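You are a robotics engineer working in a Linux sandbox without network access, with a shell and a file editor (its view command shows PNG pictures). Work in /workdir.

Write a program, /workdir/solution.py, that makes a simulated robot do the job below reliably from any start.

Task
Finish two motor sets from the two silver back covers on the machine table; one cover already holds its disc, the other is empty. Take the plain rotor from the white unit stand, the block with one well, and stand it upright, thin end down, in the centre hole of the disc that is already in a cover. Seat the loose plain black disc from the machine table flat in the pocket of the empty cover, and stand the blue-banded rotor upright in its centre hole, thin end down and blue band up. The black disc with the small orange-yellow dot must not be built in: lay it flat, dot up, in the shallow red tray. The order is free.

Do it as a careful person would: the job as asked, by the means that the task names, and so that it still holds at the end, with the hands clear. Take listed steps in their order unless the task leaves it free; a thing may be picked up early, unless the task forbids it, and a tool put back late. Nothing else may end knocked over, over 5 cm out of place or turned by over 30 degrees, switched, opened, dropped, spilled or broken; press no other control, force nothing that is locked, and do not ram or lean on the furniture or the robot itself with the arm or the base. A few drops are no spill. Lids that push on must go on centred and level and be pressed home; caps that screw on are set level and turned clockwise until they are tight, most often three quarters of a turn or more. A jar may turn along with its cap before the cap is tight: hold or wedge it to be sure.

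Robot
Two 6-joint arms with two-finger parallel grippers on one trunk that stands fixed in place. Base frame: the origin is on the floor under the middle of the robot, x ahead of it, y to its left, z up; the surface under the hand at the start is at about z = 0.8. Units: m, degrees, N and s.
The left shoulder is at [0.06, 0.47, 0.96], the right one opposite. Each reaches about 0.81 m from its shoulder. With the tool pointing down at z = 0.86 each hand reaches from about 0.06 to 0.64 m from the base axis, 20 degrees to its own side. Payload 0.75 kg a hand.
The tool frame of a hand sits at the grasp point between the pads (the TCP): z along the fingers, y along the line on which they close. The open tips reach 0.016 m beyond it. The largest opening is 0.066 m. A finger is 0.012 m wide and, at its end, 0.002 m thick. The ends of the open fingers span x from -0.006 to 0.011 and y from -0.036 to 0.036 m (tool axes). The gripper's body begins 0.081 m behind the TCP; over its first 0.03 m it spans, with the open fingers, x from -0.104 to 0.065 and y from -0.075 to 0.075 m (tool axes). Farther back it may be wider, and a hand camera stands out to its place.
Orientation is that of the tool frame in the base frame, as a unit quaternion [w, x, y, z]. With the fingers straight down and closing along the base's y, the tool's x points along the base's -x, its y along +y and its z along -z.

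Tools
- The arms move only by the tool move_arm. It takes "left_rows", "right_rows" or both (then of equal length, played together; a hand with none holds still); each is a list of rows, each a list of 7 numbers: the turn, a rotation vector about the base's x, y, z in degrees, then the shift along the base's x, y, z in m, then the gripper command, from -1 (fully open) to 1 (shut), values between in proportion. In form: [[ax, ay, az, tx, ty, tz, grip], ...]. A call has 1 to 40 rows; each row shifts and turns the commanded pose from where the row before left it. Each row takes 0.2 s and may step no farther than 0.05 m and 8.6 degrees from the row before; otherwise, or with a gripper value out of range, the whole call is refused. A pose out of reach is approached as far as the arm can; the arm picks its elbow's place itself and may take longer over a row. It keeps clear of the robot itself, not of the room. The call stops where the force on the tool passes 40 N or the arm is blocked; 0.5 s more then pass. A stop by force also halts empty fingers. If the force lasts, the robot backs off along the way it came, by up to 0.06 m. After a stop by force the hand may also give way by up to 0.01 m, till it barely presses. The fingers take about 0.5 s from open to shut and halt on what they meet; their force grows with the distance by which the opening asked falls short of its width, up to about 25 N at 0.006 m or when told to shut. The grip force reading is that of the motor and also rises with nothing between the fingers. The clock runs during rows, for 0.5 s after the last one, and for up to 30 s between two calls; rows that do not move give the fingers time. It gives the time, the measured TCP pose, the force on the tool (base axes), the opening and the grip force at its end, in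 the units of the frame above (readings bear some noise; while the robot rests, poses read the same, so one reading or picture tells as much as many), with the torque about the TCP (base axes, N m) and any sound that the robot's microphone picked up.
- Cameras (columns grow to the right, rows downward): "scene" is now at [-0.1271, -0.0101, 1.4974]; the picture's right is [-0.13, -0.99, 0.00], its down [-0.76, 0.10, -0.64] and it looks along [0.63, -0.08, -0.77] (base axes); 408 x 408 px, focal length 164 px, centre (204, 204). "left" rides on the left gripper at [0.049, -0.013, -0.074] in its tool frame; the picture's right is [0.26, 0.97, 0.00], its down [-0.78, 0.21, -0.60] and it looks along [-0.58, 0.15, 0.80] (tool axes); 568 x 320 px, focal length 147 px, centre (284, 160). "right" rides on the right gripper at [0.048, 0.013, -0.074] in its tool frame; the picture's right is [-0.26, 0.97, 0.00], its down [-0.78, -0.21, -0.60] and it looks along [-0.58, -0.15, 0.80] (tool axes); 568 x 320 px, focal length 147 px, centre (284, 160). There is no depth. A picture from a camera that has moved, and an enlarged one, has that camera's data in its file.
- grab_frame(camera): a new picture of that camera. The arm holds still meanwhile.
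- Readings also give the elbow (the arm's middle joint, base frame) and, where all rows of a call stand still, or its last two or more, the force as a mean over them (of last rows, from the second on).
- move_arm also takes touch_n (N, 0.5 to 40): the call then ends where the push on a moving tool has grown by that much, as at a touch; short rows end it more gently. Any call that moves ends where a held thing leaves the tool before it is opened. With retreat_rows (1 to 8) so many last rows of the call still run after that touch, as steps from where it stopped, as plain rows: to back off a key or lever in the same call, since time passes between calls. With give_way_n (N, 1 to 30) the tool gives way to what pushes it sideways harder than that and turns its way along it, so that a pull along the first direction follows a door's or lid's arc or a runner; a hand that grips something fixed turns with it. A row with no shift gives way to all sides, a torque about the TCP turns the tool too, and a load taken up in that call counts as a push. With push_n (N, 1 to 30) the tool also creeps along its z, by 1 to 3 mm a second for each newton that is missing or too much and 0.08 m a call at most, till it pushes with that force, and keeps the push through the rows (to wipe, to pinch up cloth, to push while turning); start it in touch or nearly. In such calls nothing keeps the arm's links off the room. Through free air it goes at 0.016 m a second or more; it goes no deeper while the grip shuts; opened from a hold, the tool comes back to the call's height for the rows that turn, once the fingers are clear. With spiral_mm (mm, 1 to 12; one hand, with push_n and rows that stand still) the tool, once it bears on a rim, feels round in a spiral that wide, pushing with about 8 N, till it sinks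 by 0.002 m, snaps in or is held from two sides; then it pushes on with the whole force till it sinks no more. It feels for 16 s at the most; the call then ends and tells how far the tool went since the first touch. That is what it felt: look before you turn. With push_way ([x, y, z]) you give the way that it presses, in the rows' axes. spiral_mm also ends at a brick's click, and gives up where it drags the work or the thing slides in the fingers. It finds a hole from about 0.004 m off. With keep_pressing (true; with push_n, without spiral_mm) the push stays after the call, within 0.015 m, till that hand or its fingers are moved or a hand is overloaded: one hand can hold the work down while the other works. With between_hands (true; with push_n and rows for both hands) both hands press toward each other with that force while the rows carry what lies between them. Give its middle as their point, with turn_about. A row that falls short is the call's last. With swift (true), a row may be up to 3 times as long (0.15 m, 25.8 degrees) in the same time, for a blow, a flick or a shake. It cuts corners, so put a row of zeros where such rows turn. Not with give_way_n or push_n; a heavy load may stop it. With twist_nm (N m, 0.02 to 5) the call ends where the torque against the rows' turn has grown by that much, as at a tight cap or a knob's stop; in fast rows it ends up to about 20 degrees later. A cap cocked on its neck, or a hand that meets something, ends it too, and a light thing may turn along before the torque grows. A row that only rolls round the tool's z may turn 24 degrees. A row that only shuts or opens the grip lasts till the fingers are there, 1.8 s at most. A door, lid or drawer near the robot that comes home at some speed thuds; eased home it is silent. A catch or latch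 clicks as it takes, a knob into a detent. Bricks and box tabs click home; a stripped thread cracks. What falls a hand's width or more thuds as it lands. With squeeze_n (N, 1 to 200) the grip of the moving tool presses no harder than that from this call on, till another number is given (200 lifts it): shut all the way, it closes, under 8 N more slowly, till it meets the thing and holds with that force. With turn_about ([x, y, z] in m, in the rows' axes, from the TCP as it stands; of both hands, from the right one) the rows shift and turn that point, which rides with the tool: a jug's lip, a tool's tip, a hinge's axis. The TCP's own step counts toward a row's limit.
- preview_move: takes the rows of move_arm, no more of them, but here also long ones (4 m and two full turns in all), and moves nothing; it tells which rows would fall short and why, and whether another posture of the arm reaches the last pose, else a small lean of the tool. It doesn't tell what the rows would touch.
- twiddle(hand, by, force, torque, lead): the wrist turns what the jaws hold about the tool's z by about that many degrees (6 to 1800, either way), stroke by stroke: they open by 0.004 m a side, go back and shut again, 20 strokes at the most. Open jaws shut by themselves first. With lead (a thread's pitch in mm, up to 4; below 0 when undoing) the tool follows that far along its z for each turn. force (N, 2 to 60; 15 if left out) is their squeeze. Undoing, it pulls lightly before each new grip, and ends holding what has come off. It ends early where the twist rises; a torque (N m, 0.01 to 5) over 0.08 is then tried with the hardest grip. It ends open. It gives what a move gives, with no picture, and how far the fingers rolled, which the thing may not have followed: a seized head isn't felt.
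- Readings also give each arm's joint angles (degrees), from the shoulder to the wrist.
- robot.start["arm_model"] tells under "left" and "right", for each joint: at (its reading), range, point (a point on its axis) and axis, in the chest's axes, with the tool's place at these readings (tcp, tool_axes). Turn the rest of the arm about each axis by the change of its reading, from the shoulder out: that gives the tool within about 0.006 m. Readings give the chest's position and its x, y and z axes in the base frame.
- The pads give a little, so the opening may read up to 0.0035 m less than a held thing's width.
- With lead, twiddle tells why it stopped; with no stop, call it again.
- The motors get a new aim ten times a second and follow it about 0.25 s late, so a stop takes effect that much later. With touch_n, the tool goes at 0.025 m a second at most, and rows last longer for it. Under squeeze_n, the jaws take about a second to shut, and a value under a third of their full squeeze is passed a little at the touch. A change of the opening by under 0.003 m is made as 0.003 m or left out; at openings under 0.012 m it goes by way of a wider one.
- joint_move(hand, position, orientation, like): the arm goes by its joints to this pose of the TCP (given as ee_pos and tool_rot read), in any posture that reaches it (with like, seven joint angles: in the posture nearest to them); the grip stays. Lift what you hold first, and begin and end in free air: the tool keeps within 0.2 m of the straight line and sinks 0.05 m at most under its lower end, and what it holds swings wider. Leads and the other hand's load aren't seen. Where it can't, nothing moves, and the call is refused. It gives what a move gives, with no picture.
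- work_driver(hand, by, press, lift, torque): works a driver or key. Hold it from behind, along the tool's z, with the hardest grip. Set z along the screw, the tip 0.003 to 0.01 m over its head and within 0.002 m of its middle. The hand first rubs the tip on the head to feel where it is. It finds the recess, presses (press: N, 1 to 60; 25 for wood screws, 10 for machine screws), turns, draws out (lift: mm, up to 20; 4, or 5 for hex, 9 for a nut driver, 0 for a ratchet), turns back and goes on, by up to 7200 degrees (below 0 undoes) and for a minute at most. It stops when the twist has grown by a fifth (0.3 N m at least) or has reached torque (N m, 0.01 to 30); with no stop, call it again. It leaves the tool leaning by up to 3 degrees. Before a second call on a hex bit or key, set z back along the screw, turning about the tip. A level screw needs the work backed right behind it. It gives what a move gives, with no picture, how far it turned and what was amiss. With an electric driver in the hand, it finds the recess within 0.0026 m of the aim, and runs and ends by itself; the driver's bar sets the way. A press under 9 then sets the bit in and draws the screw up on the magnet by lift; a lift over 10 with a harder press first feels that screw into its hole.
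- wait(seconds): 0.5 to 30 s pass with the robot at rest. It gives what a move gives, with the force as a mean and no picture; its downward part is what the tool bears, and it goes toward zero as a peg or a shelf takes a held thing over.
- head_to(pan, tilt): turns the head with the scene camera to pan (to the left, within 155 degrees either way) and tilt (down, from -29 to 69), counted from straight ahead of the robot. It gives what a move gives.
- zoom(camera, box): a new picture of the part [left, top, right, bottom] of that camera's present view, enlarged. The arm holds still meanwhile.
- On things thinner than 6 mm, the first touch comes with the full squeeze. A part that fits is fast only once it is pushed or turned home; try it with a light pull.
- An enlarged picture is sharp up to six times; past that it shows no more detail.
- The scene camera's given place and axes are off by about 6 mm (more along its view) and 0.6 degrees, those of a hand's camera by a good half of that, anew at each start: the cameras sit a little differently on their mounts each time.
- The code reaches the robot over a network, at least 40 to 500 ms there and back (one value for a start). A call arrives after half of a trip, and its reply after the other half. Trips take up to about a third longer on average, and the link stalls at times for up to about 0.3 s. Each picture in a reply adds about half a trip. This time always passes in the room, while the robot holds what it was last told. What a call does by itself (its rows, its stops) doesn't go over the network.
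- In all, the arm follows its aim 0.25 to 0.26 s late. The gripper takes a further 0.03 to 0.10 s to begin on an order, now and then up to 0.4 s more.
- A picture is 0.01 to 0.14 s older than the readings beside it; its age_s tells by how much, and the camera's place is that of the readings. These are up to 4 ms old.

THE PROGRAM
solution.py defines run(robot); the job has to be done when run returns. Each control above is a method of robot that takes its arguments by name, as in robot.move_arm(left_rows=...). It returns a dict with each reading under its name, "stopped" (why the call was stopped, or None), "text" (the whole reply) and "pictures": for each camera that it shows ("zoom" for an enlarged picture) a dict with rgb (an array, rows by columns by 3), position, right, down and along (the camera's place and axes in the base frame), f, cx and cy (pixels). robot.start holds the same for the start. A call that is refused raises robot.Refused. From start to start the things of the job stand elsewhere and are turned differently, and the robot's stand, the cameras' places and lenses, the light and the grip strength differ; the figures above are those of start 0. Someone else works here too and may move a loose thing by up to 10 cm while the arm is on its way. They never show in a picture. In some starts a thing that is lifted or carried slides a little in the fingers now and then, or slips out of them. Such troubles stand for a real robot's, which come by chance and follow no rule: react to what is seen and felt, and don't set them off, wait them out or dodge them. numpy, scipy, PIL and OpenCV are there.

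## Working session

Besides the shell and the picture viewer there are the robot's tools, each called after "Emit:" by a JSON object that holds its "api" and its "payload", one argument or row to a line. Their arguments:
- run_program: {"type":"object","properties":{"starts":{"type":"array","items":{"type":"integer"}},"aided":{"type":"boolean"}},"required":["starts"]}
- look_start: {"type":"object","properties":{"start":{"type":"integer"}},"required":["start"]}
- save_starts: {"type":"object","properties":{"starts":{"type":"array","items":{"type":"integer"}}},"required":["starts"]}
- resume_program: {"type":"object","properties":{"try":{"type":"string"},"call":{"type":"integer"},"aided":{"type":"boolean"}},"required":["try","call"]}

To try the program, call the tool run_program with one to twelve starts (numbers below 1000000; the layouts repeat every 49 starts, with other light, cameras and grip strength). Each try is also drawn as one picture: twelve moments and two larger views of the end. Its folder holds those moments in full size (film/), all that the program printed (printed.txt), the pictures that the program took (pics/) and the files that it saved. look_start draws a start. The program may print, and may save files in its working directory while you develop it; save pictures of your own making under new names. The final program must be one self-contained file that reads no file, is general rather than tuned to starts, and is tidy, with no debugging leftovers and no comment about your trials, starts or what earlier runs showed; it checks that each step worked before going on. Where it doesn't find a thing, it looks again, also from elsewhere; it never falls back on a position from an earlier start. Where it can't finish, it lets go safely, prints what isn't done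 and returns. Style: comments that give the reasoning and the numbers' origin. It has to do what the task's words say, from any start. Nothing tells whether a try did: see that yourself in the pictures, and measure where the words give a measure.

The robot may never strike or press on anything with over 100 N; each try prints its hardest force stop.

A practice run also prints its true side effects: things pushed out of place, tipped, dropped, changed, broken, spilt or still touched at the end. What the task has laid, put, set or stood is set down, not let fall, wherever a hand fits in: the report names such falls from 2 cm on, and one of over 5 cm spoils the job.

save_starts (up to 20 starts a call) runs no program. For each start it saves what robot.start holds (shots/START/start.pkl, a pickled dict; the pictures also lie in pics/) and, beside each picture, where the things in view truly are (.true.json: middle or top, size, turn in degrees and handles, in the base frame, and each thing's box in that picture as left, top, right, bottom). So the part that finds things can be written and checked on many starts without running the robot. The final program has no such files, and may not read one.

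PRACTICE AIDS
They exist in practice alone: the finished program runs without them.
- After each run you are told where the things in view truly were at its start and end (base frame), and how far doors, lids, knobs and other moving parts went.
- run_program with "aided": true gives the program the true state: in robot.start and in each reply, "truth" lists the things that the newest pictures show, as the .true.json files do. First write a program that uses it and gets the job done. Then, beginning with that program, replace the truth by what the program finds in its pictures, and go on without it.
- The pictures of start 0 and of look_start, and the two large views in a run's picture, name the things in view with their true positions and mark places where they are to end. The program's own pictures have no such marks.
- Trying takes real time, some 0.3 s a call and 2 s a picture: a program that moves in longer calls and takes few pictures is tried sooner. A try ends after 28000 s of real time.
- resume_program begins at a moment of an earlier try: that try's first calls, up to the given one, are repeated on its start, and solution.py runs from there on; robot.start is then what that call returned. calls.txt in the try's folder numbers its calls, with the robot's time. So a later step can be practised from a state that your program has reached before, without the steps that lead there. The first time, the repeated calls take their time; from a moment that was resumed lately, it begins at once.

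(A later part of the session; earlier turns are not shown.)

```bash
cd /workdir/dev; ls; wc -l parts/*; cat build.sh; cat hooks.py
```

```text
__pycache__
base.py
build.sh
cal.py
e1.py
e2.py
e3.py
ed.py
fing.py
fing2.py
hooks.py
ins.sh
lg.sh
lib.py
m1.py
m2.py
m3.py
mkx.py
mont.py
off.py
parts
parts_024
parts_026
parts_029
parts_031
parts_033
plot.py
pnp.py
show.py
sl.sh
st.sh
t10.py
t11.py
t12.py
t13.py
t14.py
t15.py
t16.py
t17.py
t18.py
t19.py
t20.py
t21.py
t22.py
t23.py
t24.py
t25.py
t26.py
t27.py
t28.py
t29.py
t30.py
t31.py
t32.py
t33.py
t34.py
t35.py
t36.py
t37.py
t38.py
t39.py
t40.py
t41.py
t42.py
t43.py
t44.py
t45.py
t46.py
t47.py
t48.py
t50.py
t51.py
t52.py
t53.py
t54.py
t55.py
t6.py
t7.py
t8.py
t9.py
vis0.py
x_blind.py
x_drop.py
x_fric.py
x_jam.py
x_lift.py
x_scatter.py
x_slide.py
   199 parts/10_geometry.py
   133 parts/20_pictures.py
   289 parts/30_shapes.py
   157 parts/40_belief.py
   246 parts/50_arm.py
   460 parts/60_world.py
   278 parts/70_plans.py
   408 parts/80_job.py
  2170 total
#!/bin/bash
cd /workdir/dev; if [ "$1" = final ]; then cat parts/*.py > ../solution.py; else cat parts/*.py hooks.py $1 > ../solution.py; fi; python3 -m py_compile ../solution.py


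# ================================================================ development only
import pickle, time, traceback, os
np.set_printoptions(suppress=True, linewidth=220, precision=1)
_LOG = None; _STATE = dict(truth=[], clock=0, n=0, calls=0); _U = np.repeat([MM, DEG], 3)
def _log(*a): print('%6.1f c%-3d' % (_STATE['clock'], _STATE['calls']), *a, file=_LOG, flush=True)
_NAMES = {'stand': 'white unit stand', 'tray': 'red reject tray', 'filled cover': 'back cover', 'empty cover': 'back cover', 'built-in disc': 'inertia disc',
          'plain disc': 'inertia disc', 'dotted disc': 'test disc', 'plain rotor': 'rotor', 'blue-banded rotor': 'blue banded rotor'}
_OFF = {'stand': .034, 'tray': .015, 'filled cover': .012, 'empty cover': .012, 'built-in disc': -.0045, 'plain disc': -.0045, 'dotted disc': -.0032, 'plain rotor': .013, 'blue-banded rotor': .013}
def _err(thing):
    c = apply(thing.pose, _OFF[thing.name] * UP)
    T = [x for x in _STATE['truth'] if x['name'] == _NAMES[thing.name] and 'centre' in x]
    if not T: return 'at %s tilt %.1f' % (c * 1e3, tilt_of(thing.pose) / DEG)
    k = min(T, key=lambda x: np.linalg.norm(x['centre'] - c))
    return 'err %s tilt %.1f/%s true %s' % ((c - k['centre']) * 1e3, tilt_of(thing.pose) / DEG, k.get('tilt'), k['centre'])
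class _Robot:
    def __init__(s, r): s.r = r; s.start = r.start; s.Refused = r.Refused
    def __getattr__(s, name):
        def call(**kw):
            r = getattr(s.r, name)(**kw); _STATE['calls'] += 1
            if 'truth' in r and r.get('pictures'):
                new = [x for x in r['truth'] if 'centre' in x]
                twin = lambda x, y: x['name'] == y['name'] and (x['name'] not in ('back cover', 'inertia disc') or np.linalg.norm(np.subtract(x['centre'], y['centre'])) < 0.06)
                _STATE['truth'] = [x for x in _STATE['truth'] if not any(twin(x, y) for y in new)] + new
            _STATE['clock'] = r.get('clock', _STATE['clock']); _STATE['last'] = r
            return r
        return call
_best_fit = best_fit
def best_fit(view, outline_at, pose, spread, *a):
    f = _best_fit(view, outline_at, pose, spread, *a); _STATE['fit'] = (f, outline_at, pose, spread); return f
_measure = World.measure
def _m(self, view, eye, thing):
    t = time.process_time(); r = _measure(self, view, eye, thing); f, outline_at, pose, spread = _STATE['fit']; _STATE['n'] += 1
    _log('  v%03d' % _STATE['n'], eye.name, thing.name, 'HELD' if thing.holder else '', 'ok' if r else 'FAIL', 'f%d' % view.f,
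         f and 'sup %.2f n %d sur %.1f' % (f.support, f.count, f.surprise), _err(thing), '%.1fs' % (time.process_time() - t))
    if eye.arm or thing.holder:
        im = np.clip(view.rgb, 0, 255).astype(np.uint8).copy()
        for P, c in ((pose, (0, 255, 0)), (f and f.pose, (255, 0, 0))):
            if P is not None:
                for p in in_picture(view, outline_at(P), P)[1]: im[int(round(p[1])), int(round(p[0]))] = c
        cv2.imwrite('v%03d.png' % _STATE['n'], im[:, :, ::-1])
    if eye.arm or thing.holder or _STATE.get('saved') is not view or not r:
        _STATE['saved'] = view
        pickle.dump(dict(rgb=cv2.imencode('.png', np.clip(view.rgb, 0, 255).astype(np.uint8))[1], f=view.f, centre=view.centre, hidden=np.packbits(view.hidden), pose=pose, spread=spread, shape=thing.shape.__name__, name=thing.name, held=bool(thing.holder),
                     screens=self.screens(thing), fit=f and f.pose, ok=bool(r), eye=eye.name, read_pose=view.read_pose, truth=_STATE['truth'], joints=eye.arm and eye.arm.joints), open('v%03d.pkl' % _STATE['n'], 'wb'))
    return r
World.measure = _m
def _wrap(cls, name, after=None, before=None):
    old = getattr(cls, name)
    def new(self, *a, **k):
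        if before: _log(before(self, *a, **k))
        r = old(self, *a, **k)
        if after: _log(after(self, r, *a, **k))
        return r
    setattr(cls, name, new)
_wrap(World, 'find', lambda s, r, v, e, t: 'find %s %s' % (t.name, 'MISSING' if t.base is None else '%s %s' % (t.shape.__name__, _err(t))))
_wrap(World, 'measure_fingers', lambda s, r, a: 'fingers %s %s %s' % (a.side, a in s.measured, s.belief[a.keys[2]] / _U))
def _F(s): return np.array(_STATE['last'][s.side + '_ft_force']).round().astype(int)
_wrap(Arm, 'line', lambda s, r, p, g, *a, **k: ' line miss %s F %s over %.1f' % (-s.miss(s.joints, p, g)[0][:5] / _U[:5], _F(s), s.overload(s.joints)))
_wrap(Arm, 'edge_toward', lambda s, r, p, g, *a, **k: ' edge miss %s F %s' % (-s.miss(s.joints, p, g)[0][:5] / _U[:5], _F(s)))
_wrap(Arm, 'dip', lambda s, r, p, g: ' dip miss %s F %s' % (-s.miss(s.joints, p, g)[0][:5] / _U[:5], _F(s)))
_wrap(Planner, 'relieve', lambda s, r, a: ' relieved q %s over %.1f limit %.1f' % (a.joints / DEG, a.overload(a.joints), a.limit))
_follow = Arm.drive; _MOVES = []
def _f(self, path, learn=True):
    before = self.joints.copy(); full = np.vstack([before, path]); way = np.tanh((full[-1] - full[-2]) / (0.01 * DEG)); aim = self.chain.solve(shifted(self.chain.pose(self.aim(full[-1], way)), self.bias[:3]) @ frame(axes=rot(self.bias[3:])))
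    _follow(self, path, learn)
    _MOVES.append(dict(side=self.side, mass=self.held.shape.MASS if self.held else 0, path=full, way=way, aim=aim, after=self.joints.copy(), F=_STATE['last'][self.side + '_ft_force'], learn=learn, call=_STATE['calls']))
    pickle.dump(_MOVES, open('moves.pkl', 'wb'))
Arm.drive = _f
_wrap(Arm, 'set_jaws', lambda s, r, o: ' jaws %.0f -> %.1f' % (o / MM, s.opening / MM))
_wrap(Planner, 'travel', lambda s, r, a, g: ' travel %s to %s miss %s q %s zero %s' % (a.side, g[:3, 3] * 1e3, twist_between(g, a.tool) / _U, a.joints / DEG, a.belief[a.keys[0]] / DEG))
_wrap(Job, 'take', lambda s, r, t, a, g, st: 'taken; grip error %s' % (twist_between(g, inverse(t.local)) / _U), lambda s, t, a, g, st: 'TAKE %s %s lean %.0f' % (t.name, a.side, np.arccos(-g[2, 2]) / DEG))
_wrap(Job, 'set_down', None, lambda s, a, b: 'SET %s' % a.held.name)
_wrap(Job, 'check_seat', lambda s, r, a, d: 'seat %s %s' % (d.is_seated, d.local[:3, 3] / MM))
_wrap(Job, 'push_home', None, lambda s, d: 'PUSH')
_wrap(Job, 'put_aside', None, lambda s, a, b=None: 'ASIDE %s %s' % (a.held.name, b and b.poses[0][:3, 2:].T))
_wrap(Job, 'put_down_here', None, lambda s, a: 'HERE')
_wrap(Arm, 'drag', None, lambda s, d: 'DRAG %s' % (d / MM))
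_wrap(Job, 'take_stock', lambda s, r: 'STOCK done %s' % [int(s.is_done(t)) for t in s.anchors])
_wrap(Job, 'search_by_hand', None, lambda s: 'SEARCH')
_print = print
def print(*a, **k):
    _print(*a, **k)
    if 'file' not in k: _log('PRINT', *a)
_run = run
def run(robot):
    global _LOG
    _LOG = open('log.txt', 'w'); t = time.time(); pickle.dump(robot.start, open('start.pkl', 'wb'))
    try: _run(_Robot(robot))
    except Exception: _log(traceback.format_exc()); _print('CRASH', traceback.format_exc().splitlines()[-1])
    _log('END real %.0f cpu %.0f' % (time.time() - t, time.process_time()))
_wrap(World, 'find_in_hand', lambda s, r, a: 'INHAND %s local %s %s' % (a.held.name, a.held.local[:3, 3] / MM, _err(a.held)))
```

```bash
cd /workdir/dev; cat parts/00* parts/10_geometry.py parts/20_pictures.py parts/30_shapes.py 2>/dev/null
```

```text
"""Finish two motor sets: a disc and an upright rotor in each cover, the dotted disc in the tray.

A rotor's foot finds its hole only from 1.5 mm off, while the arms read wrong by millimetres and
degrees and have no usable force sense. So the job is done by sight:

* Each part has a model outline, which is fitted to the edges of enlarged pictures.
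* One Kalman filter holds the parts' poses together with the errors of the arms and the cameras.
  What is held and where it is to go are seen in the same picture, so these errors cancel.
* Hand, grip and way are chosen by the room that they leave and by what the shoulder can lift.
* Each step is checked. After any trouble the table is surveyed again and the job goes on from
  what is seen there. It ends when a last look from the head shows everything in place.

Lengths are in metres and angles in radians; a pose is a 4 x 4 matrix, and a twist is a shift
followed by a rotation vector.
"""

import collections
import contextlib
import functools
import itertools

import cv2
import numpy as np
from scipy.spatial.transform import Rotation

MM = 0.001
DEG = np.pi / 180
UP = np.array([0.0, 0.0, 1.0])
TABLE_Z = 0.8           # as the task gives it; the filter refines it


class Trouble(Exception):
    """A step did not come out as it should; the text says what was seen."""


# ---------------------------------------------------------------- geometry

def rot(vector):
    """Rotation matrix of a rotation vector."""
    return cv2.Rodrigues(np.asarray(vector, float))[0]


def rotvec(matrix):
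    """Rotation vector of a rotation matrix (the direct form is exact for small turns)."""
    cos = (np.trace(matrix) - 1) / 2
    if cos < -0.9:
        return Rotation.from_matrix(matrix).as_rotvec()
    skew = (matrix - matrix.T)[[2, 0, 1], [1, 2, 0]] / 2
    sin = np.linalg.norm(skew)
    return skew * (np.arctan2(sin, cos) / sin if sin > 1e-9 else 1.0)


def unit(v):
    return np.asarray(v, float) / np.linalg.norm(v, axis=-1, keepdims=True)


def frame(place=(0, 0, 0), axes=None):
    pose = np.eye(4)
    pose[:3, 3] = place
    if axes is not None:
        pose[:3, :3] = axes
    return pose


def inverse(pose):
    return frame(-pose[:3, :3].T @ pose[:3, 3], pose[:3, :3].T)


def apply(pose, points):
    return np.asarray(points) @ pose[:3, :3].T + pose[:3, 3]


def nudged(pose, twist):
    """The pose shifted by twist[:3] and turned about its own origin by twist[3:]."""
    return frame(pose[:3, 3] + twist[:3], rot(twist[3:]) @ pose[:3, :3])


def corrected(pose, twist):
    """The same for a twist in the pose's own axes."""
    return pose @ nudged(np.eye(4), twist)


def shifted(pose, shift):
    return frame(pose[:3, 3] + shift, pose[:3, :3])


def upright_at(pose):
    """A frame with the base's axes at the origin of a pose, in that pose's coordinates."""
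    return frame(axes=pose[:3, :3].T)


def twist_between(start, end):
    return np.r_[end[:3, 3] - start[:3, 3], rotvec(end[:3, :3] @ start[:3, :3].T)]


def spreads(shift_mm, turn_degrees):
    """Spread of a twist: three shifts and three turns, each given once for all or singly."""
    return np.r_[np.ones(3) * shift_mm * MM, np.ones(3) * turn_degrees * DEG]


def attitude(heading, lean):
    """Tool axes with the fingers leaning from straight down toward a heading, the jaws level.

    With a positive lean the hand's camera is on the low side and looks under what is held.
    """
    return rot(heading * UP) @ rot([0, -lean, 0]) @ np.diag([-1.0, 1.0, -1.0])


def bearing(v):
    return np.arctan2(v[1], v[0])


def angle_about(axis, start, end):
    """The turn about an axis that brings one direction nearest to another."""
    return np.arctan2(np.linalg.det([axis, start, end]), start @ end - (axis @ start) * (axis @ end))


def tilt_of(pose):
    return np.arccos(np.clip(pose[2, 2], -1, 1))


def circle(count):
    """Level unit vectors all round."""
    angles = np.arange(count) * 2 * np.pi / count
    return np.stack([np.cos(angles), np.sin(angles), 0 * angles], 1)


class Chain:
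    """One arm's kinematics in the base frame, from the model that the robot reports."""

    JOINTS = [0, 1, 3, 4, 5, 6]     # the third of the seven readings is a fixed joint

    def __init__(self, start, side):
        model = start["arm_model"][side]
        chest = np.array(start["chest position"])
        self.at = np.radians(model["at"])[self.JOINTS]
        self.points = np.array(model["point"])[self.JOINTS] + chest
        self.axes = unit(np.array(model["axis"])[self.JOINTS])
        left, _, right = np.linalg.svd(np.array(model["tool_axes"]).T)
        self.tool = frame(np.array(model["tcp"]) + chest, left @ right)
        self.shoulder = self.points[1]
        self.range = np.radians(model["range"])[self.JOINTS]
        # Plans keep off the joint stops, off the stretched elbow (straight at 11 degrees) and
        # off the straight wrist, where the robot's own solver would flip the forearm.
        self.roomy = self.range + np.array([4, -4]) * DEG
        self.roomy[2, 0] = 24 * DEG
        self.roomy[3] = -140 * DEG, 140 * DEG
        self.roomy[4, 0] = 16 * DEG

    def forward(self, joints):
        """Tool pose, and the place and direction of each joint's axis."""
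        turn, shift = np.eye(3), np.zeros(3)
        points, axes = np.empty((6, 3)), np.empty((6, 3))
        for i in range(6):
            points[i], axes[i] = turn @ self.points[i] + shift, turn @ self.axes[i]
            turn = turn @ rot(self.axes[i] * (joints[i] - self.at[i]))
            shift = points[i] - turn @ self.points[i]
        return frame(shift, turn) @ self.tool, points, axes

    def pose(self, joints):
        return self.forward(joints)[0]

    def jacobian(self, joints):
        pose, points, axes = self.forward(joints)
        return pose, np.vstack([np.cross(axes, pose[:3, 3] - points).T, axes.T])

    def torques(self, joints, load):
        """Gravity's torque on each joint (N m): of the arm itself, and of a load (kg) at the TCP.

        The masses of upper arm, forearm and hand are those usual for an arm of this build.
        """
        pose, points, axes = self.forward(joints)
        shoulder, elbow, wrist = points[[1, 2, 4]]
        places = np.array([0.26 * shoulder + 0.74 * elbow, 0.37 * elbow + 0.63 * wrist,
                           (wrist + pose[:3, 3]) / 2, pose[:3, 3]])
        per_kg = (np.cross(places[:, None] - points, -9.81 * UP) * axes).sum(2)
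        per_kg[0, 2:] = per_kg[1, 3:] = 0
        return np.array([0.79, 0.74, 0.7]) @ per_kg[:3], load * per_kg[3]

    def solve(self, goal):
        """Joint angles for a tool pose, elbow up and wrist bent forward; None if out of reach.

        The wrist's three axes meet in a point, so each joint in turn has one thing to aim.
        """
        shoulder, elbow, wrist = self.points[[1, 2, 4]]
        target = apply(goal @ inverse(self.tool), wrist) - shoulder
        upper, fore = np.linalg.norm([elbow - shoulder, wrist - elbow], axis=1)
        cos_bend = (target @ target - upper ** 2 - fore ** 2) / (2 * upper * fore)
        if abs(cos_bend) > 1:
            return None
        joints = self.at.copy()
        joints[2] += np.arccos(cos_bend) - angle_about(self.axes[2], elbow - shoulder, wrist - elbow)
        for i, column in ((0, None), (1, None), (3, 2), (4, 2), (5, 0)):
            pose, points, axes = self.forward(joints)
            now, wanted = (points[4] - shoulder, target) if i < 2 else (pose[:3, column], goal[:3, column])
            joints[i] += angle_about(axes[i], now, wanted)
        return (joints + np.pi) % (2 * np.pi) - np.pi


# ---------------------------------------------------------------- pictures

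# What an edge of an outline looks like. The first three have a sign: the named quantity grows
# along the edge's normal. Polished steel mirrors its surroundings, so its edges have none.
BRIGHTER, BLUER, REDDER, ANY_EDGE = range(4)

# Colours at the level of View, where the table is at about 150; wide enough for a colour cast.
COLOURS = {
    "black": lambda r, g, b: r + g + b < 3 * 65,
    "bright": lambda r, g, b: r + g + b > 3 * 100,
    "red": lambda r, g, b: r > 1.35 * g + 5,
    "blue": lambda r, g, b: (b > 1.35 * r + 12) & (b > 1.08 * g),
    "yellow": lambda r, g, b: (r > 1.3 * b + 25) & (g > b + 15),
}


def sample(image, pixels):
    """Bilinear samples at an (n, m, 2) array of pixels."""
    pixels = pixels.astype(np.float32)
    return cv2.remap(image, pixels[..., 0], pixels[..., 1], cv2.INTER_LINEAR)


class View:
    """A picture with its camera's data."""

    def __init__(self, picture):
        self.rgb, self.f = picture["rgb"], picture["f"]
        self.centre = np.array([picture["cx"], picture["cy"]]) - 0.5    # as an array index
        self.size = np.array(self.rgb.shape[1::-1])
        left, _, right = np.linalg.svd(np.stack([picture[k] for k in ("right", "down", "along")], 1))
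        self.read_pose = frame(picture["position"], left @ right)
        # Scaled to a fixed level, so that thresholds hold in any light.
        self.level = 150 / max(np.percentile(self.rgb[::4, ::4].mean(2), 80), 60)
        self.hidden = np.zeros(self.rgb.shape[:2], np.uint8)    # where the fingers are
        self._gradients, self._fields = {}, {}

    def project(self, points):
        return self.centre + self.f * points[..., :2] / np.maximum(points[..., 2:], 1e-3)

    def from_above(self, camera, low, high, pixel):
        """What a camera at the same place would show of the table between two corners if it
        looked straight down. There a thing keeps its size wherever it lies."""
        centre = np.array([camera[0, 3] - low[0], high[1] - camera[1, 3]]) / pixel
        xs, ys = np.meshgrid(np.arange(low[0] + pixel / 2, high[0], pixel), np.arange(high[1] - pixel / 2, low[1], -pixel))
        pixels = self.project(apply(inverse(camera), np.stack([xs, ys, 0 * xs + TABLE_Z], -1)))
        view = View(dict(rgb=sample(self.rgb, pixels), f=(camera[2, 3] - TABLE_Z) / pixel, cx=centre[0], cy=centre[1],
                         position=camera[:3, 3], right=[1, 0, 0], down=[0, -1, 0], along=-UP))
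        view.level = self.level
        return view

    def pixel_rates(self, points, origin):
        """How the pixels of points move with a twist of their body about origin: (n, 2, 6)."""
        rates = np.zeros((len(points), 2, 3))
        rates[:, 0, 0] = rates[:, 1, 1] = 1
        rates[:, :, 2] = -points[:, :2] / points[:, 2:]
        rates *= (self.f / points[:, 2])[:, None, None]
        return np.concatenate([rates, np.cross((points - origin)[:, None], rates)], 2)

    def shows(self, pixels, border=3):
        inside = ((pixels > border) & (pixels < self.size - 1 - border)).all(-1)
        u, v = np.clip(np.rint(pixels), 0, self.size - 1).astype(int).T
        return inside & (self.hidden[v, u] == 0)

    def share(self, colour, points):
        """What share of the points that show has this colour; none if hardly any show."""
        pixels = self.project(points)
        u, v = np.rint(pixels[self.shows(pixels)]).astype(int).T
        return COLOURS[colour](*(self.rgb[v, u] * self.level).T).mean() if len(u) > 5 else 0.0

    def gradients(self, blur):
        """Gradients (along u, along v) of brightness, blueness and redness."""
        if blur not in self._gradients:
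            rgb = (self.rgb * self.level).astype(np.float32)
            red, green, blue = cv2.split(cv2.GaussianBlur(rgb, (0, 0), blur))
            layers = cv2.merge([(red + green + blue) / 3, blue - red, red - green])
            self._gradients[blur] = [cv2.Sobel(layers, cv2.CV_32F, *way, scale=blur / 8)
                                     for way in ((1, 0), (0, 1))]
        return self._gradients[blur]

    def field(self, look, blur):
        """Edge directions as two layers, of length near 1 on clear edges and near 0 on grain."""
        if (look, blur) not in self._fields:
            du, dv = self.gradients(blur)
            if look == ANY_EDGE:    # the doubled angle takes the sign away
                size = (du ** 2 + dv ** 2).sum(2) + 3.0 ** 2
                layers = (du ** 2 - dv ** 2).sum(2) / size, 2 * (du * dv).sum(2) / size
            else:
                du, dv = du[..., look], dv[..., look]
                size = np.sqrt(du ** 2 + dv ** 2 + 5.0 ** 2)
                layers = du / size, dv / size
            self._fields[look, blur] = layers
        return self._fields[look, blur]

    def score_shifts(self, pixels, normals, looks, reach, blur, stride, shares=1.0):
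        """How well an outline lies on edges (1: all of it) at each shift up to reach pixels."""
        steps = int(np.ceil(reach / stride))
        pad = steps * stride
        total = np.zeros((2 * steps + 1, 2 * steps + 1), np.float32)
        doubled = np.stack([normals[:, 0] ** 2 - normals[:, 1] ** 2, 2 * normals.prod(1)], 1)
        weights = (np.where(looks == ANY_EDGE, doubled.T, normals.T) * shares).T.astype(np.float32)
        centres = np.rint(pixels).astype(int)
        first = np.maximum(0, -((centres - pad) // stride))     # clip the window to the picture
        last = np.minimum(2 * steps, (self.size - 1 - centres + pad) // stride) + 1
        low, high = centres - pad + first * stride, centres - pad + (last - 1) * stride + 1
        for look, weight, a, b, c, d in itertools.compress(zip(looks, weights, first, last, low, high),
                                                           (last > first).all(1)):
            for layer, factor in zip(self.field(look, blur), weight):
                total[a[1]:b[1], a[0]:b[0]] += factor * layer[c[1]:d[1]:stride, c[0]:d[0]:stride]
        offsets = np.arange(-pad, pad + 1, stride)
        return total / len(pixels), np.stack(np.meshgrid(offsets, offsets), -1)

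    def find_edges(self, pixels, normals, looks, reach):
        """Distance along each normal to the best edge within reach, and whether there is one."""
        steps = np.arange(-reach, reach + 0.1, 0.5)
        line = pixels[:, None] + normals[:, None] * steps[:, None]
        du, dv = (sample(layers, line) for layers in self.gradients(1.0))
        nu, nv = normals[:, 0, None, None], normals[:, 1, None, None]
        across, along = du * nu + dv * nv, du * nv - dv * nu
        rows, layer, signless = np.arange(len(pixels)), np.minimum(looks, 2), looks == ANY_EDGE
        across, along = (np.where(signless[:, None], np.linalg.norm(g, axis=2), g[rows, :, layer])
                         for g in (across, along))
        middle = across[:, 1:-1]
        peak = ((middle >= across[:, :-2]) & (middle >= across[:, 2:]) & (middle > 3.5)
                & (np.abs(along[:, 1:-1]) < 0.4 * middle + 1))
        # Reflections inside steel are often stronger than its outline, so strength counts
        # little there and nearness decides.
        merit = np.where(signless[:, None], np.minimum(middle, 10), np.minimum(middle, 30))
        best = (peak * merit / (1 + (steps[1:-1] / reach) ** 2)).argmax(1)
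        a, b, c = (across[rows, best + k] for k in range(3))
        fraction = np.clip((a - c) / np.minimum(2 * (a - 2 * b + c), -1e-6), -0.5, 0.5)
        return steps[best + 1] + 0.5 * fraction, peak[rows, best]


# ---------------------------------------------------------------- shapes
# The parts' sizes were measured on enlarged pictures. An outline is a table with one row per
# edge point: place (3), tangent (3), direction in which the look grows (3), look (1).

def edge_rows(points, tangents, outward, look):
    rows = np.empty((len(points), 10))
    rows[:, :3], rows[:, 3:6], rows[:, 6:9], rows[:, 9] = points, tangents, outward, look
    return rows


def ring(radius, height, count, look, sign=1):
    outward = circle(count)
    tangents = outward[:, [1, 0, 2]] * [-1, 1, 0]
    return edge_rows(radius * outward + height * UP, tangents, sign * outward, look)


def segment(start, end, count, outward, look):
    points = start + (np.arange(count)[:, None] + 0.5) / count * (end - start)
    return edge_rows(points, unit(end - start), outward, look)


def prism_rim(corners, height, look):
    """Top rim of an upright prism, its corners given counterclockwise; a point every 7 mm."""
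    corners = np.c_[corners, np.full(len(corners), height)]
    return np.vstack([segment(a, b, round(np.linalg.norm(b - a) / (7 * MM)), unit(np.cross(b - a, UP)), look)
                      for a, b in zip(corners, np.roll(corners, -1, 0))])


def facing(rim, eye):
    """Which rows of an upright wall's rim lie on the side toward the eye."""
    return ((eye - rim[:, :3])[:, :2] * rim[:, 6:8]).sum(1) > 0


def wall_outline(rim, depth, eye):
    """Outline of an upright body from its top rim: the near side shows the foot instead."""
    rim = rim.copy()
    rim[facing(rim, eye), 2] -= depth
    return rim


def rectangle(half_x, half_y):
    return np.array([[half_x, half_y], [-half_x, half_y], [-half_x, -half_y], [half_x, -half_y]])


def patch(radii, height):
    """Points on level rings, where a colour is looked for."""
    return np.vstack([radius * MM * circle(60) + height * UP for radius in radii])


def behind(cylinders, points, eye):
    """Which points are hidden from the eye by coaxial cylinders (bottom, top, radius)."""
    ray = eye - points + 1e-9
    a, b = (ray[:, :2] ** 2).sum(1), (ray[:, :2] * points[:, :2]).sum(1)
    hidden = np.zeros(len(points), bool)
    for bottom, top, radius in cylinders:
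        slack = 0.2 * MM        # so that a body does not hide its own outline
        square = b ** 2 - a * ((points[:, :2] ** 2).sum(1) - (radius - slack) ** 2)
        root = np.sqrt(np.maximum(square, 0))
        ends = (np.array([[bottom + slack], [top - slack]]) - points[:, 2]) / ray[:, 2]
        enter = np.maximum(np.maximum((-b - root) / a, ends.min(0)), 0)
        hidden |= (square > 0) & (enter < np.minimum(np.minimum((root - b) / a, ends.max(0)), 1))
    return hidden


def gap_from(*beyond):
    """Distance from a body, given how far points lie beyond its bounds; negative inside."""
    beyond = np.column_stack(beyond)
    return np.linalg.norm(np.maximum(beyond, 0), axis=1) + np.minimum(beyond.max(1), 0)


class Shape:
    """cylinders hide what is behind them; colour is found at the points of spots; yaws is
    the turns that a search tries, up to the angle after which the shape repeats; misfit is the
    share by which a fitted outline may be off in size; with a support of sure, a search ends."""

    cylinders, colour, spots, yaws, misfit, sure = [], None, None, [0.0], 0.003, 0.58

    @classmethod
    def bare(cls, rows, pose, screens=()):
        """The rows that a camera sees past the shape itself and past screens (pose, cylinders)."""
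        eye = inverse(pose)[:3, 3]
        for into, cylinders in [(np.eye(4), cls.cylinders), *screens]:
            rows = rows[~behind(cylinders, apply(into, rows[:, :3]), apply(into, eye))]
        return rows

    @classmethod
    def edges(cls, pose, screens=()):
        return cls.bare(cls.outline(inverse(pose)[:3, 3]), pose, screens)

    @classmethod
    def has_colour(cls, view, pose, screens=()):
        return not cls.colour or view.share(cls.colour, apply(pose, cls.bare(cls.spots, pose, screens))) > 0.4

    @classmethod
    def gap(cls, points):
        radii, z = np.hypot(points[:, 0], points[:, 1]), points[:, 2]
        return np.min([gap_from(radii - radius, np.maximum(bottom - z, z - top))
                       for bottom, top, radius in cls.cylinders], 0)

    @classmethod
    def surface(cls):
        """Points that stand for the shape when it is carried."""
        return np.vstack([radius * circle(12) + z * UP for *ends, radius in cls.cylinders for z in ends])


class Disc(Shape):
    """Black disc with a bright hub. Its origin is the middle of its top face."""

    RADIUS, THICKNESS, HUB, MASS = 29.5 * MM, 9 * MM, 9 * MM, 0.15
    cylinders = [(-THICKNESS, 0, RADIUS)]
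    colour, spots, sure = "black", patch(range(12, 28, 2), 0), 0.8
    rim, hub = ring(RADIUS, 0, 64, BRIGHTER), ring(HUB, 0, 40, BRIGHTER, -1)
    resting = frame((0, 0, TABLE_Z + THICKNESS))

    @classmethod
    def outline(cls, eye):
        return np.vstack([wall_outline(cls.rim, cls.THICKNESS, eye), cls.hub])


class SeatedDisc(Disc):
    """In a pocket's shade the black rim does not show; the hub does."""

    @classmethod
    def outline(cls, eye):
        return cls.hub


class Cover(Shape):
    """Square cover with cut corners, a round boss and a pocket. Origin: the middle of its foot."""

    HALF, CORNER, PLATE, TOP = 40 * MM, 26.1 * MM, 20 * MM, 24 * MM
    FLOOR, POCKET, MOUTH = 13 * MM, 31.5 * MM, 32.7 * MM
    yaws, resting = np.arange(0, 90, 15) * DEG, frame((0, 0, TABLE_Z))
    rim = prism_rim([(HALF, CORNER), (CORNER, HALF), (-CORNER, HALF), (-HALF, CORNER), (-HALF, -CORNER),
                     (-CORNER, -HALF), (CORNER, -HALF), (HALF, -CORNER)], PLATE, ANY_EDGE)
    mouth = ring(MOUTH, TOP, 32, ANY_EDGE)
    seat = frame((0, 0, FLOOR + Disc.THICKNESS))

    @classmethod
    def outline(cls, eye):
        return np.vstack([wall_outline(cls.rim, cls.PLATE, eye), cls.mouth])

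    @classmethod
    def gap(cls, points):
        across = np.abs(points[:, :2])
        corner = (across.sum(1) - cls.HALF - cls.CORNER) / np.sqrt(2)
        return gap_from(np.maximum(across.max(1) - cls.HALF, corner), points[:, 2] - cls.TOP)


class EmptyCover(Cover):
    """The bearing on the pocket's floor is matt: hole, light ring, dark seal, light ring."""

    bearing = np.vstack([ring(radius * MM, Cover.FLOOR, 24, BRIGHTER, sign)
                         for radius, sign in ((6.8, 1), (9.2, -1), (11.9, 1))])

    @classmethod
    def outline(cls, eye):
        points = cls.bearing[:, :3]
        at_mouth = points + (eye - points) * (cls.TOP - cls.FLOOR) / (eye[2] - cls.FLOOR)
        return np.vstack([super().outline(eye), cls.bearing[np.hypot(*at_mouth[:, :2].T) < cls.POCKET]])


class Rotor(Shape):
    """Stepped steel shaft. Origin: the middle of its thick body; z points from the thin end."""

    FOOT, RADIUS, MASS = -67 * MM, 20 * MM, 0.65
    cylinders = (np.array([(0, 24, 6), (24, 30, 8.5), (30, 36, 12), (36, 98, 20), (98, 104, 11),
                           (104, 160, 9.5)]) * MM + [FOOT, FOOT, 0])
    yaws, resting = np.arange(0, 360, 5) * DEG, frame((0, 0, TABLE_Z + RADIUS), rot([0, np.pi / 2, 0]))
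    foot, on_foot = frame(FOOT * UP), frame(-FOOT * UP)     # the foot in the rotor's frame, and the reverse
    misfit = 0.03       # as the light falls, the end plates show one edge or the other
    # The chamfered foot, two steps, the body's ends and the chamfered top; the seams in the body.
    rims, seams = (np.vstack([ring(radius * MM, (height - 67) * MM, count, ANY_EDGE) for height, radius, count in rings])
                   for rings in ([(0, 5, 16), (24, 8.5, 12), (30, 12, 12), (36, 20, 24), (98, 20, 24), (160, 8.5, 12)],
                                 [(38.2, 20, 20), (67, 20, 24), (95.8, 20, 20)]))
    flank = np.vstack([segment(np.array([radius, 0, bottom + MM]), np.array([radius, 0, top - MM]), count, UP, 0)
                       for (bottom, top, radius), count in zip(cylinders, (12, 2, 2, 18, 1, 12))])

    @classmethod
    def outline(cls, eye):
        radii, heights = cls.flank[:, :1], cls.flank[:, 2:3]
        grazing = np.arccos(np.minimum(radii / np.hypot(eye[0], eye[1]), 1))
        rows = [cls.rims, cls.seams] if np.linalg.norm(eye) < 0.25 else [cls.rims]      # too fine from afar
        for angles in (bearing(eye) - grazing, bearing(eye) + grazing):     # where the sight grazes it
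            outward = np.c_[np.cos(angles), np.sin(angles), 0 * angles]
            rows.append(edge_rows(radii * outward + heights * UP, UP, outward, ANY_EDGE))
        return np.vstack(rows)

    @classmethod
    def heights_for(cls, width):
        """Heights on the axis, about 12 mm apart, at which the rotor is nearest to this width."""
        misses = np.abs(2 * cls.cylinders[:, 2] - width)
        return [height for bottom, top, _ in cls.cylinders[misses < misses.min() + 3.5 * MM]
                for height in np.arange(bottom + 4 * MM, top, 12 * MM)]


class BlueRotor(Rotor):
    BAND = Rotor.FOOT + 108 * MM, Rotor.FOOT + 118.5 * MM
    colour, spots = "blue", patch([9.6], np.mean(BAND) + MM)
    band = np.vstack([ring(9.6 * MM, height, 24, BLUER) for height in BAND])
    band[:, 6:9] = np.repeat([UP, -UP], 24, 0)

    @classmethod
    def outline(cls, eye):
        return np.vstack([super().outline(eye), cls.band])


class Stand(Shape):
    """White block with the well in its middle. Origin: the middle of its foot."""

    HALF, TOP = 55 * MM, 68 * MM
    cylinders = [(0, TOP, HALF)]
    colour, spots = "bright", patch([35, 45], TOP)
    yaws, resting = np.arange(0, 90, 10) * DEG, frame((0, 0, TABLE_Z))
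    rim = prism_rim(rectangle(HALF, HALF), TOP, ANY_EDGE)
    seat = frame((0, 0, TOP + 31 * MM))     # the rotor's body, 62 mm long, rests on the top

    @classmethod
    def outline(cls, eye):
        return np.vstack([wall_outline(cls.rim, cls.TOP, eye), cls.rim[facing(cls.rim, eye)]])

    @classmethod
    def gap(cls, points):
        return gap_from(np.abs(points[:, :2]) - cls.HALF, points[:, 2] - cls.TOP)


class Tray(Shape):
    """Shallow red tray. Origin: the middle of its foot."""

    HALF, TOP, FLOOR, WALL = np.array([78, 73]) * MM, 30 * MM, 4 * MM, 4 * MM
    colour, spots = "red", patch([20, 40, 60], 10 * MM)
    yaws, resting = np.arange(0, 180, 10) * DEG, frame((0, 0, TABLE_Z))
    rim = prism_rim(rectangle(*HALF), TOP, REDDER)
    rim = rim[(np.abs(rim[:, :2]) < HALF - 10 * MM).any(1)]     # the corners are round

    @classmethod
    def outline(cls, eye):
        return wall_outline(cls.rim, cls.TOP, eye) * ([1] * 6 + [-1] * 3 + [1])

    @classmethod
    def holds(cls, pose):
        """Whether a disc at this pose is in the tray. Beside it, it would be far farther out."""
        return (np.abs(pose[:2, 3]) < cls.HALF - Disc.RADIUS / 2).all() and pose[2, 3] < cls.TOP

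    @classmethod
    def gap(cls, points):
        """From the wall, taken 10 mm thicker outward so that no finger seems to fit through it."""
        beyond = gap_from(np.abs(points[:, :2]) - cls.HALF)
        return gap_from(np.maximum(beyond - 10 * MM, -beyond - cls.WALL), points[:, 2] - cls.TOP)


class Gripper:
    """The hand in its tool frame; a finger's y counts outward from its pad."""

    TIP, TIP_X = 15.5 * MM, (-4 * MM, 6.4 * MM)
    POINT = frame((np.mean(TIP_X), 0, TIP))     # the end of the shut fingers
    PAD = 3 * MM * UP                           # where a rotor's axis passes between them
    # The three straight edges of a fingertip that the hand's camera sees, and their outsides.
    EDGES = np.array([[(6.44, 2.09, 15), (10.34, 10.77, -5), (1, 0, 0)],
                      [(5, 0, 15.42), (-2.5, 0, 15.5), (0, -0.5, 1)],
                      [(-3.96, 0.11, 14), (-11.4, 2.14, -6), (-1, -0.5, 0)]]) * MM
    TAPER = np.array([[(-4, 0, 15.5), (-4, 2, 15.5), (6.4, 2, 15.5), (6.4, 0, 15.5)],
                      [(-27, 4, -55), (-27, 30, -55), (20, 31, -55), (20, 4, -55)]]) * MM
    # With its bow and its slide, this is what a finger hides from the camera.
    HULL = np.vstack([*TAPER, np.array([(20, 41, -41), (22, 50, -66), (-27, 0, -80)]) * MM])
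    # Spheres of 12 mm that fill the body, the bracket behind it and the camera.
    BODY = np.array([(*point, 12) for point in itertools.chain(
        itertools.product((-23, 0, 23), range(-63, 64, 21), (-87, -105, -122)),
        itertools.product((-92, -70, -48), (-18, 0, 18), (-97, -122)),
        itertools.product((40, 54), (-15, 0, 15), (-78, -95)))]) * MM

    @staticmethod
    def on_both(points, opening):
        return [(points + [0, opening / 2, 0]) * [1, side, 1] for side in (1, -1)]

    @classmethod
    def outline(cls, opening):
        return np.vstack([segment(*(line + [0, opening / 2, 0]) * [1, side, 1], 10, outward * [1, side, 1], BRIGHTER)
                          for side in (1, -1) for line, outward in zip(cls.EDGES[:, :2], cls.EDGES[:, 2])])

    @classmethod
    def fingers(cls, opening):
        """Points along the fingers' edges."""
        shares = np.array([0, 0.06, 0.12, 0.2, 0.3, 0.4, 0.55, 0.7, 0.85, 1])[:, None, None]
        corners = cls.TAPER[0] + shares * (cls.TAPER[1] - cls.TAPER[0])
        points = np.concatenate([corners, (corners + np.roll(corners, 1, 1)) / 2]).reshape(-1, 3)
        return np.vstack(cls.on_both(points, opening))
```

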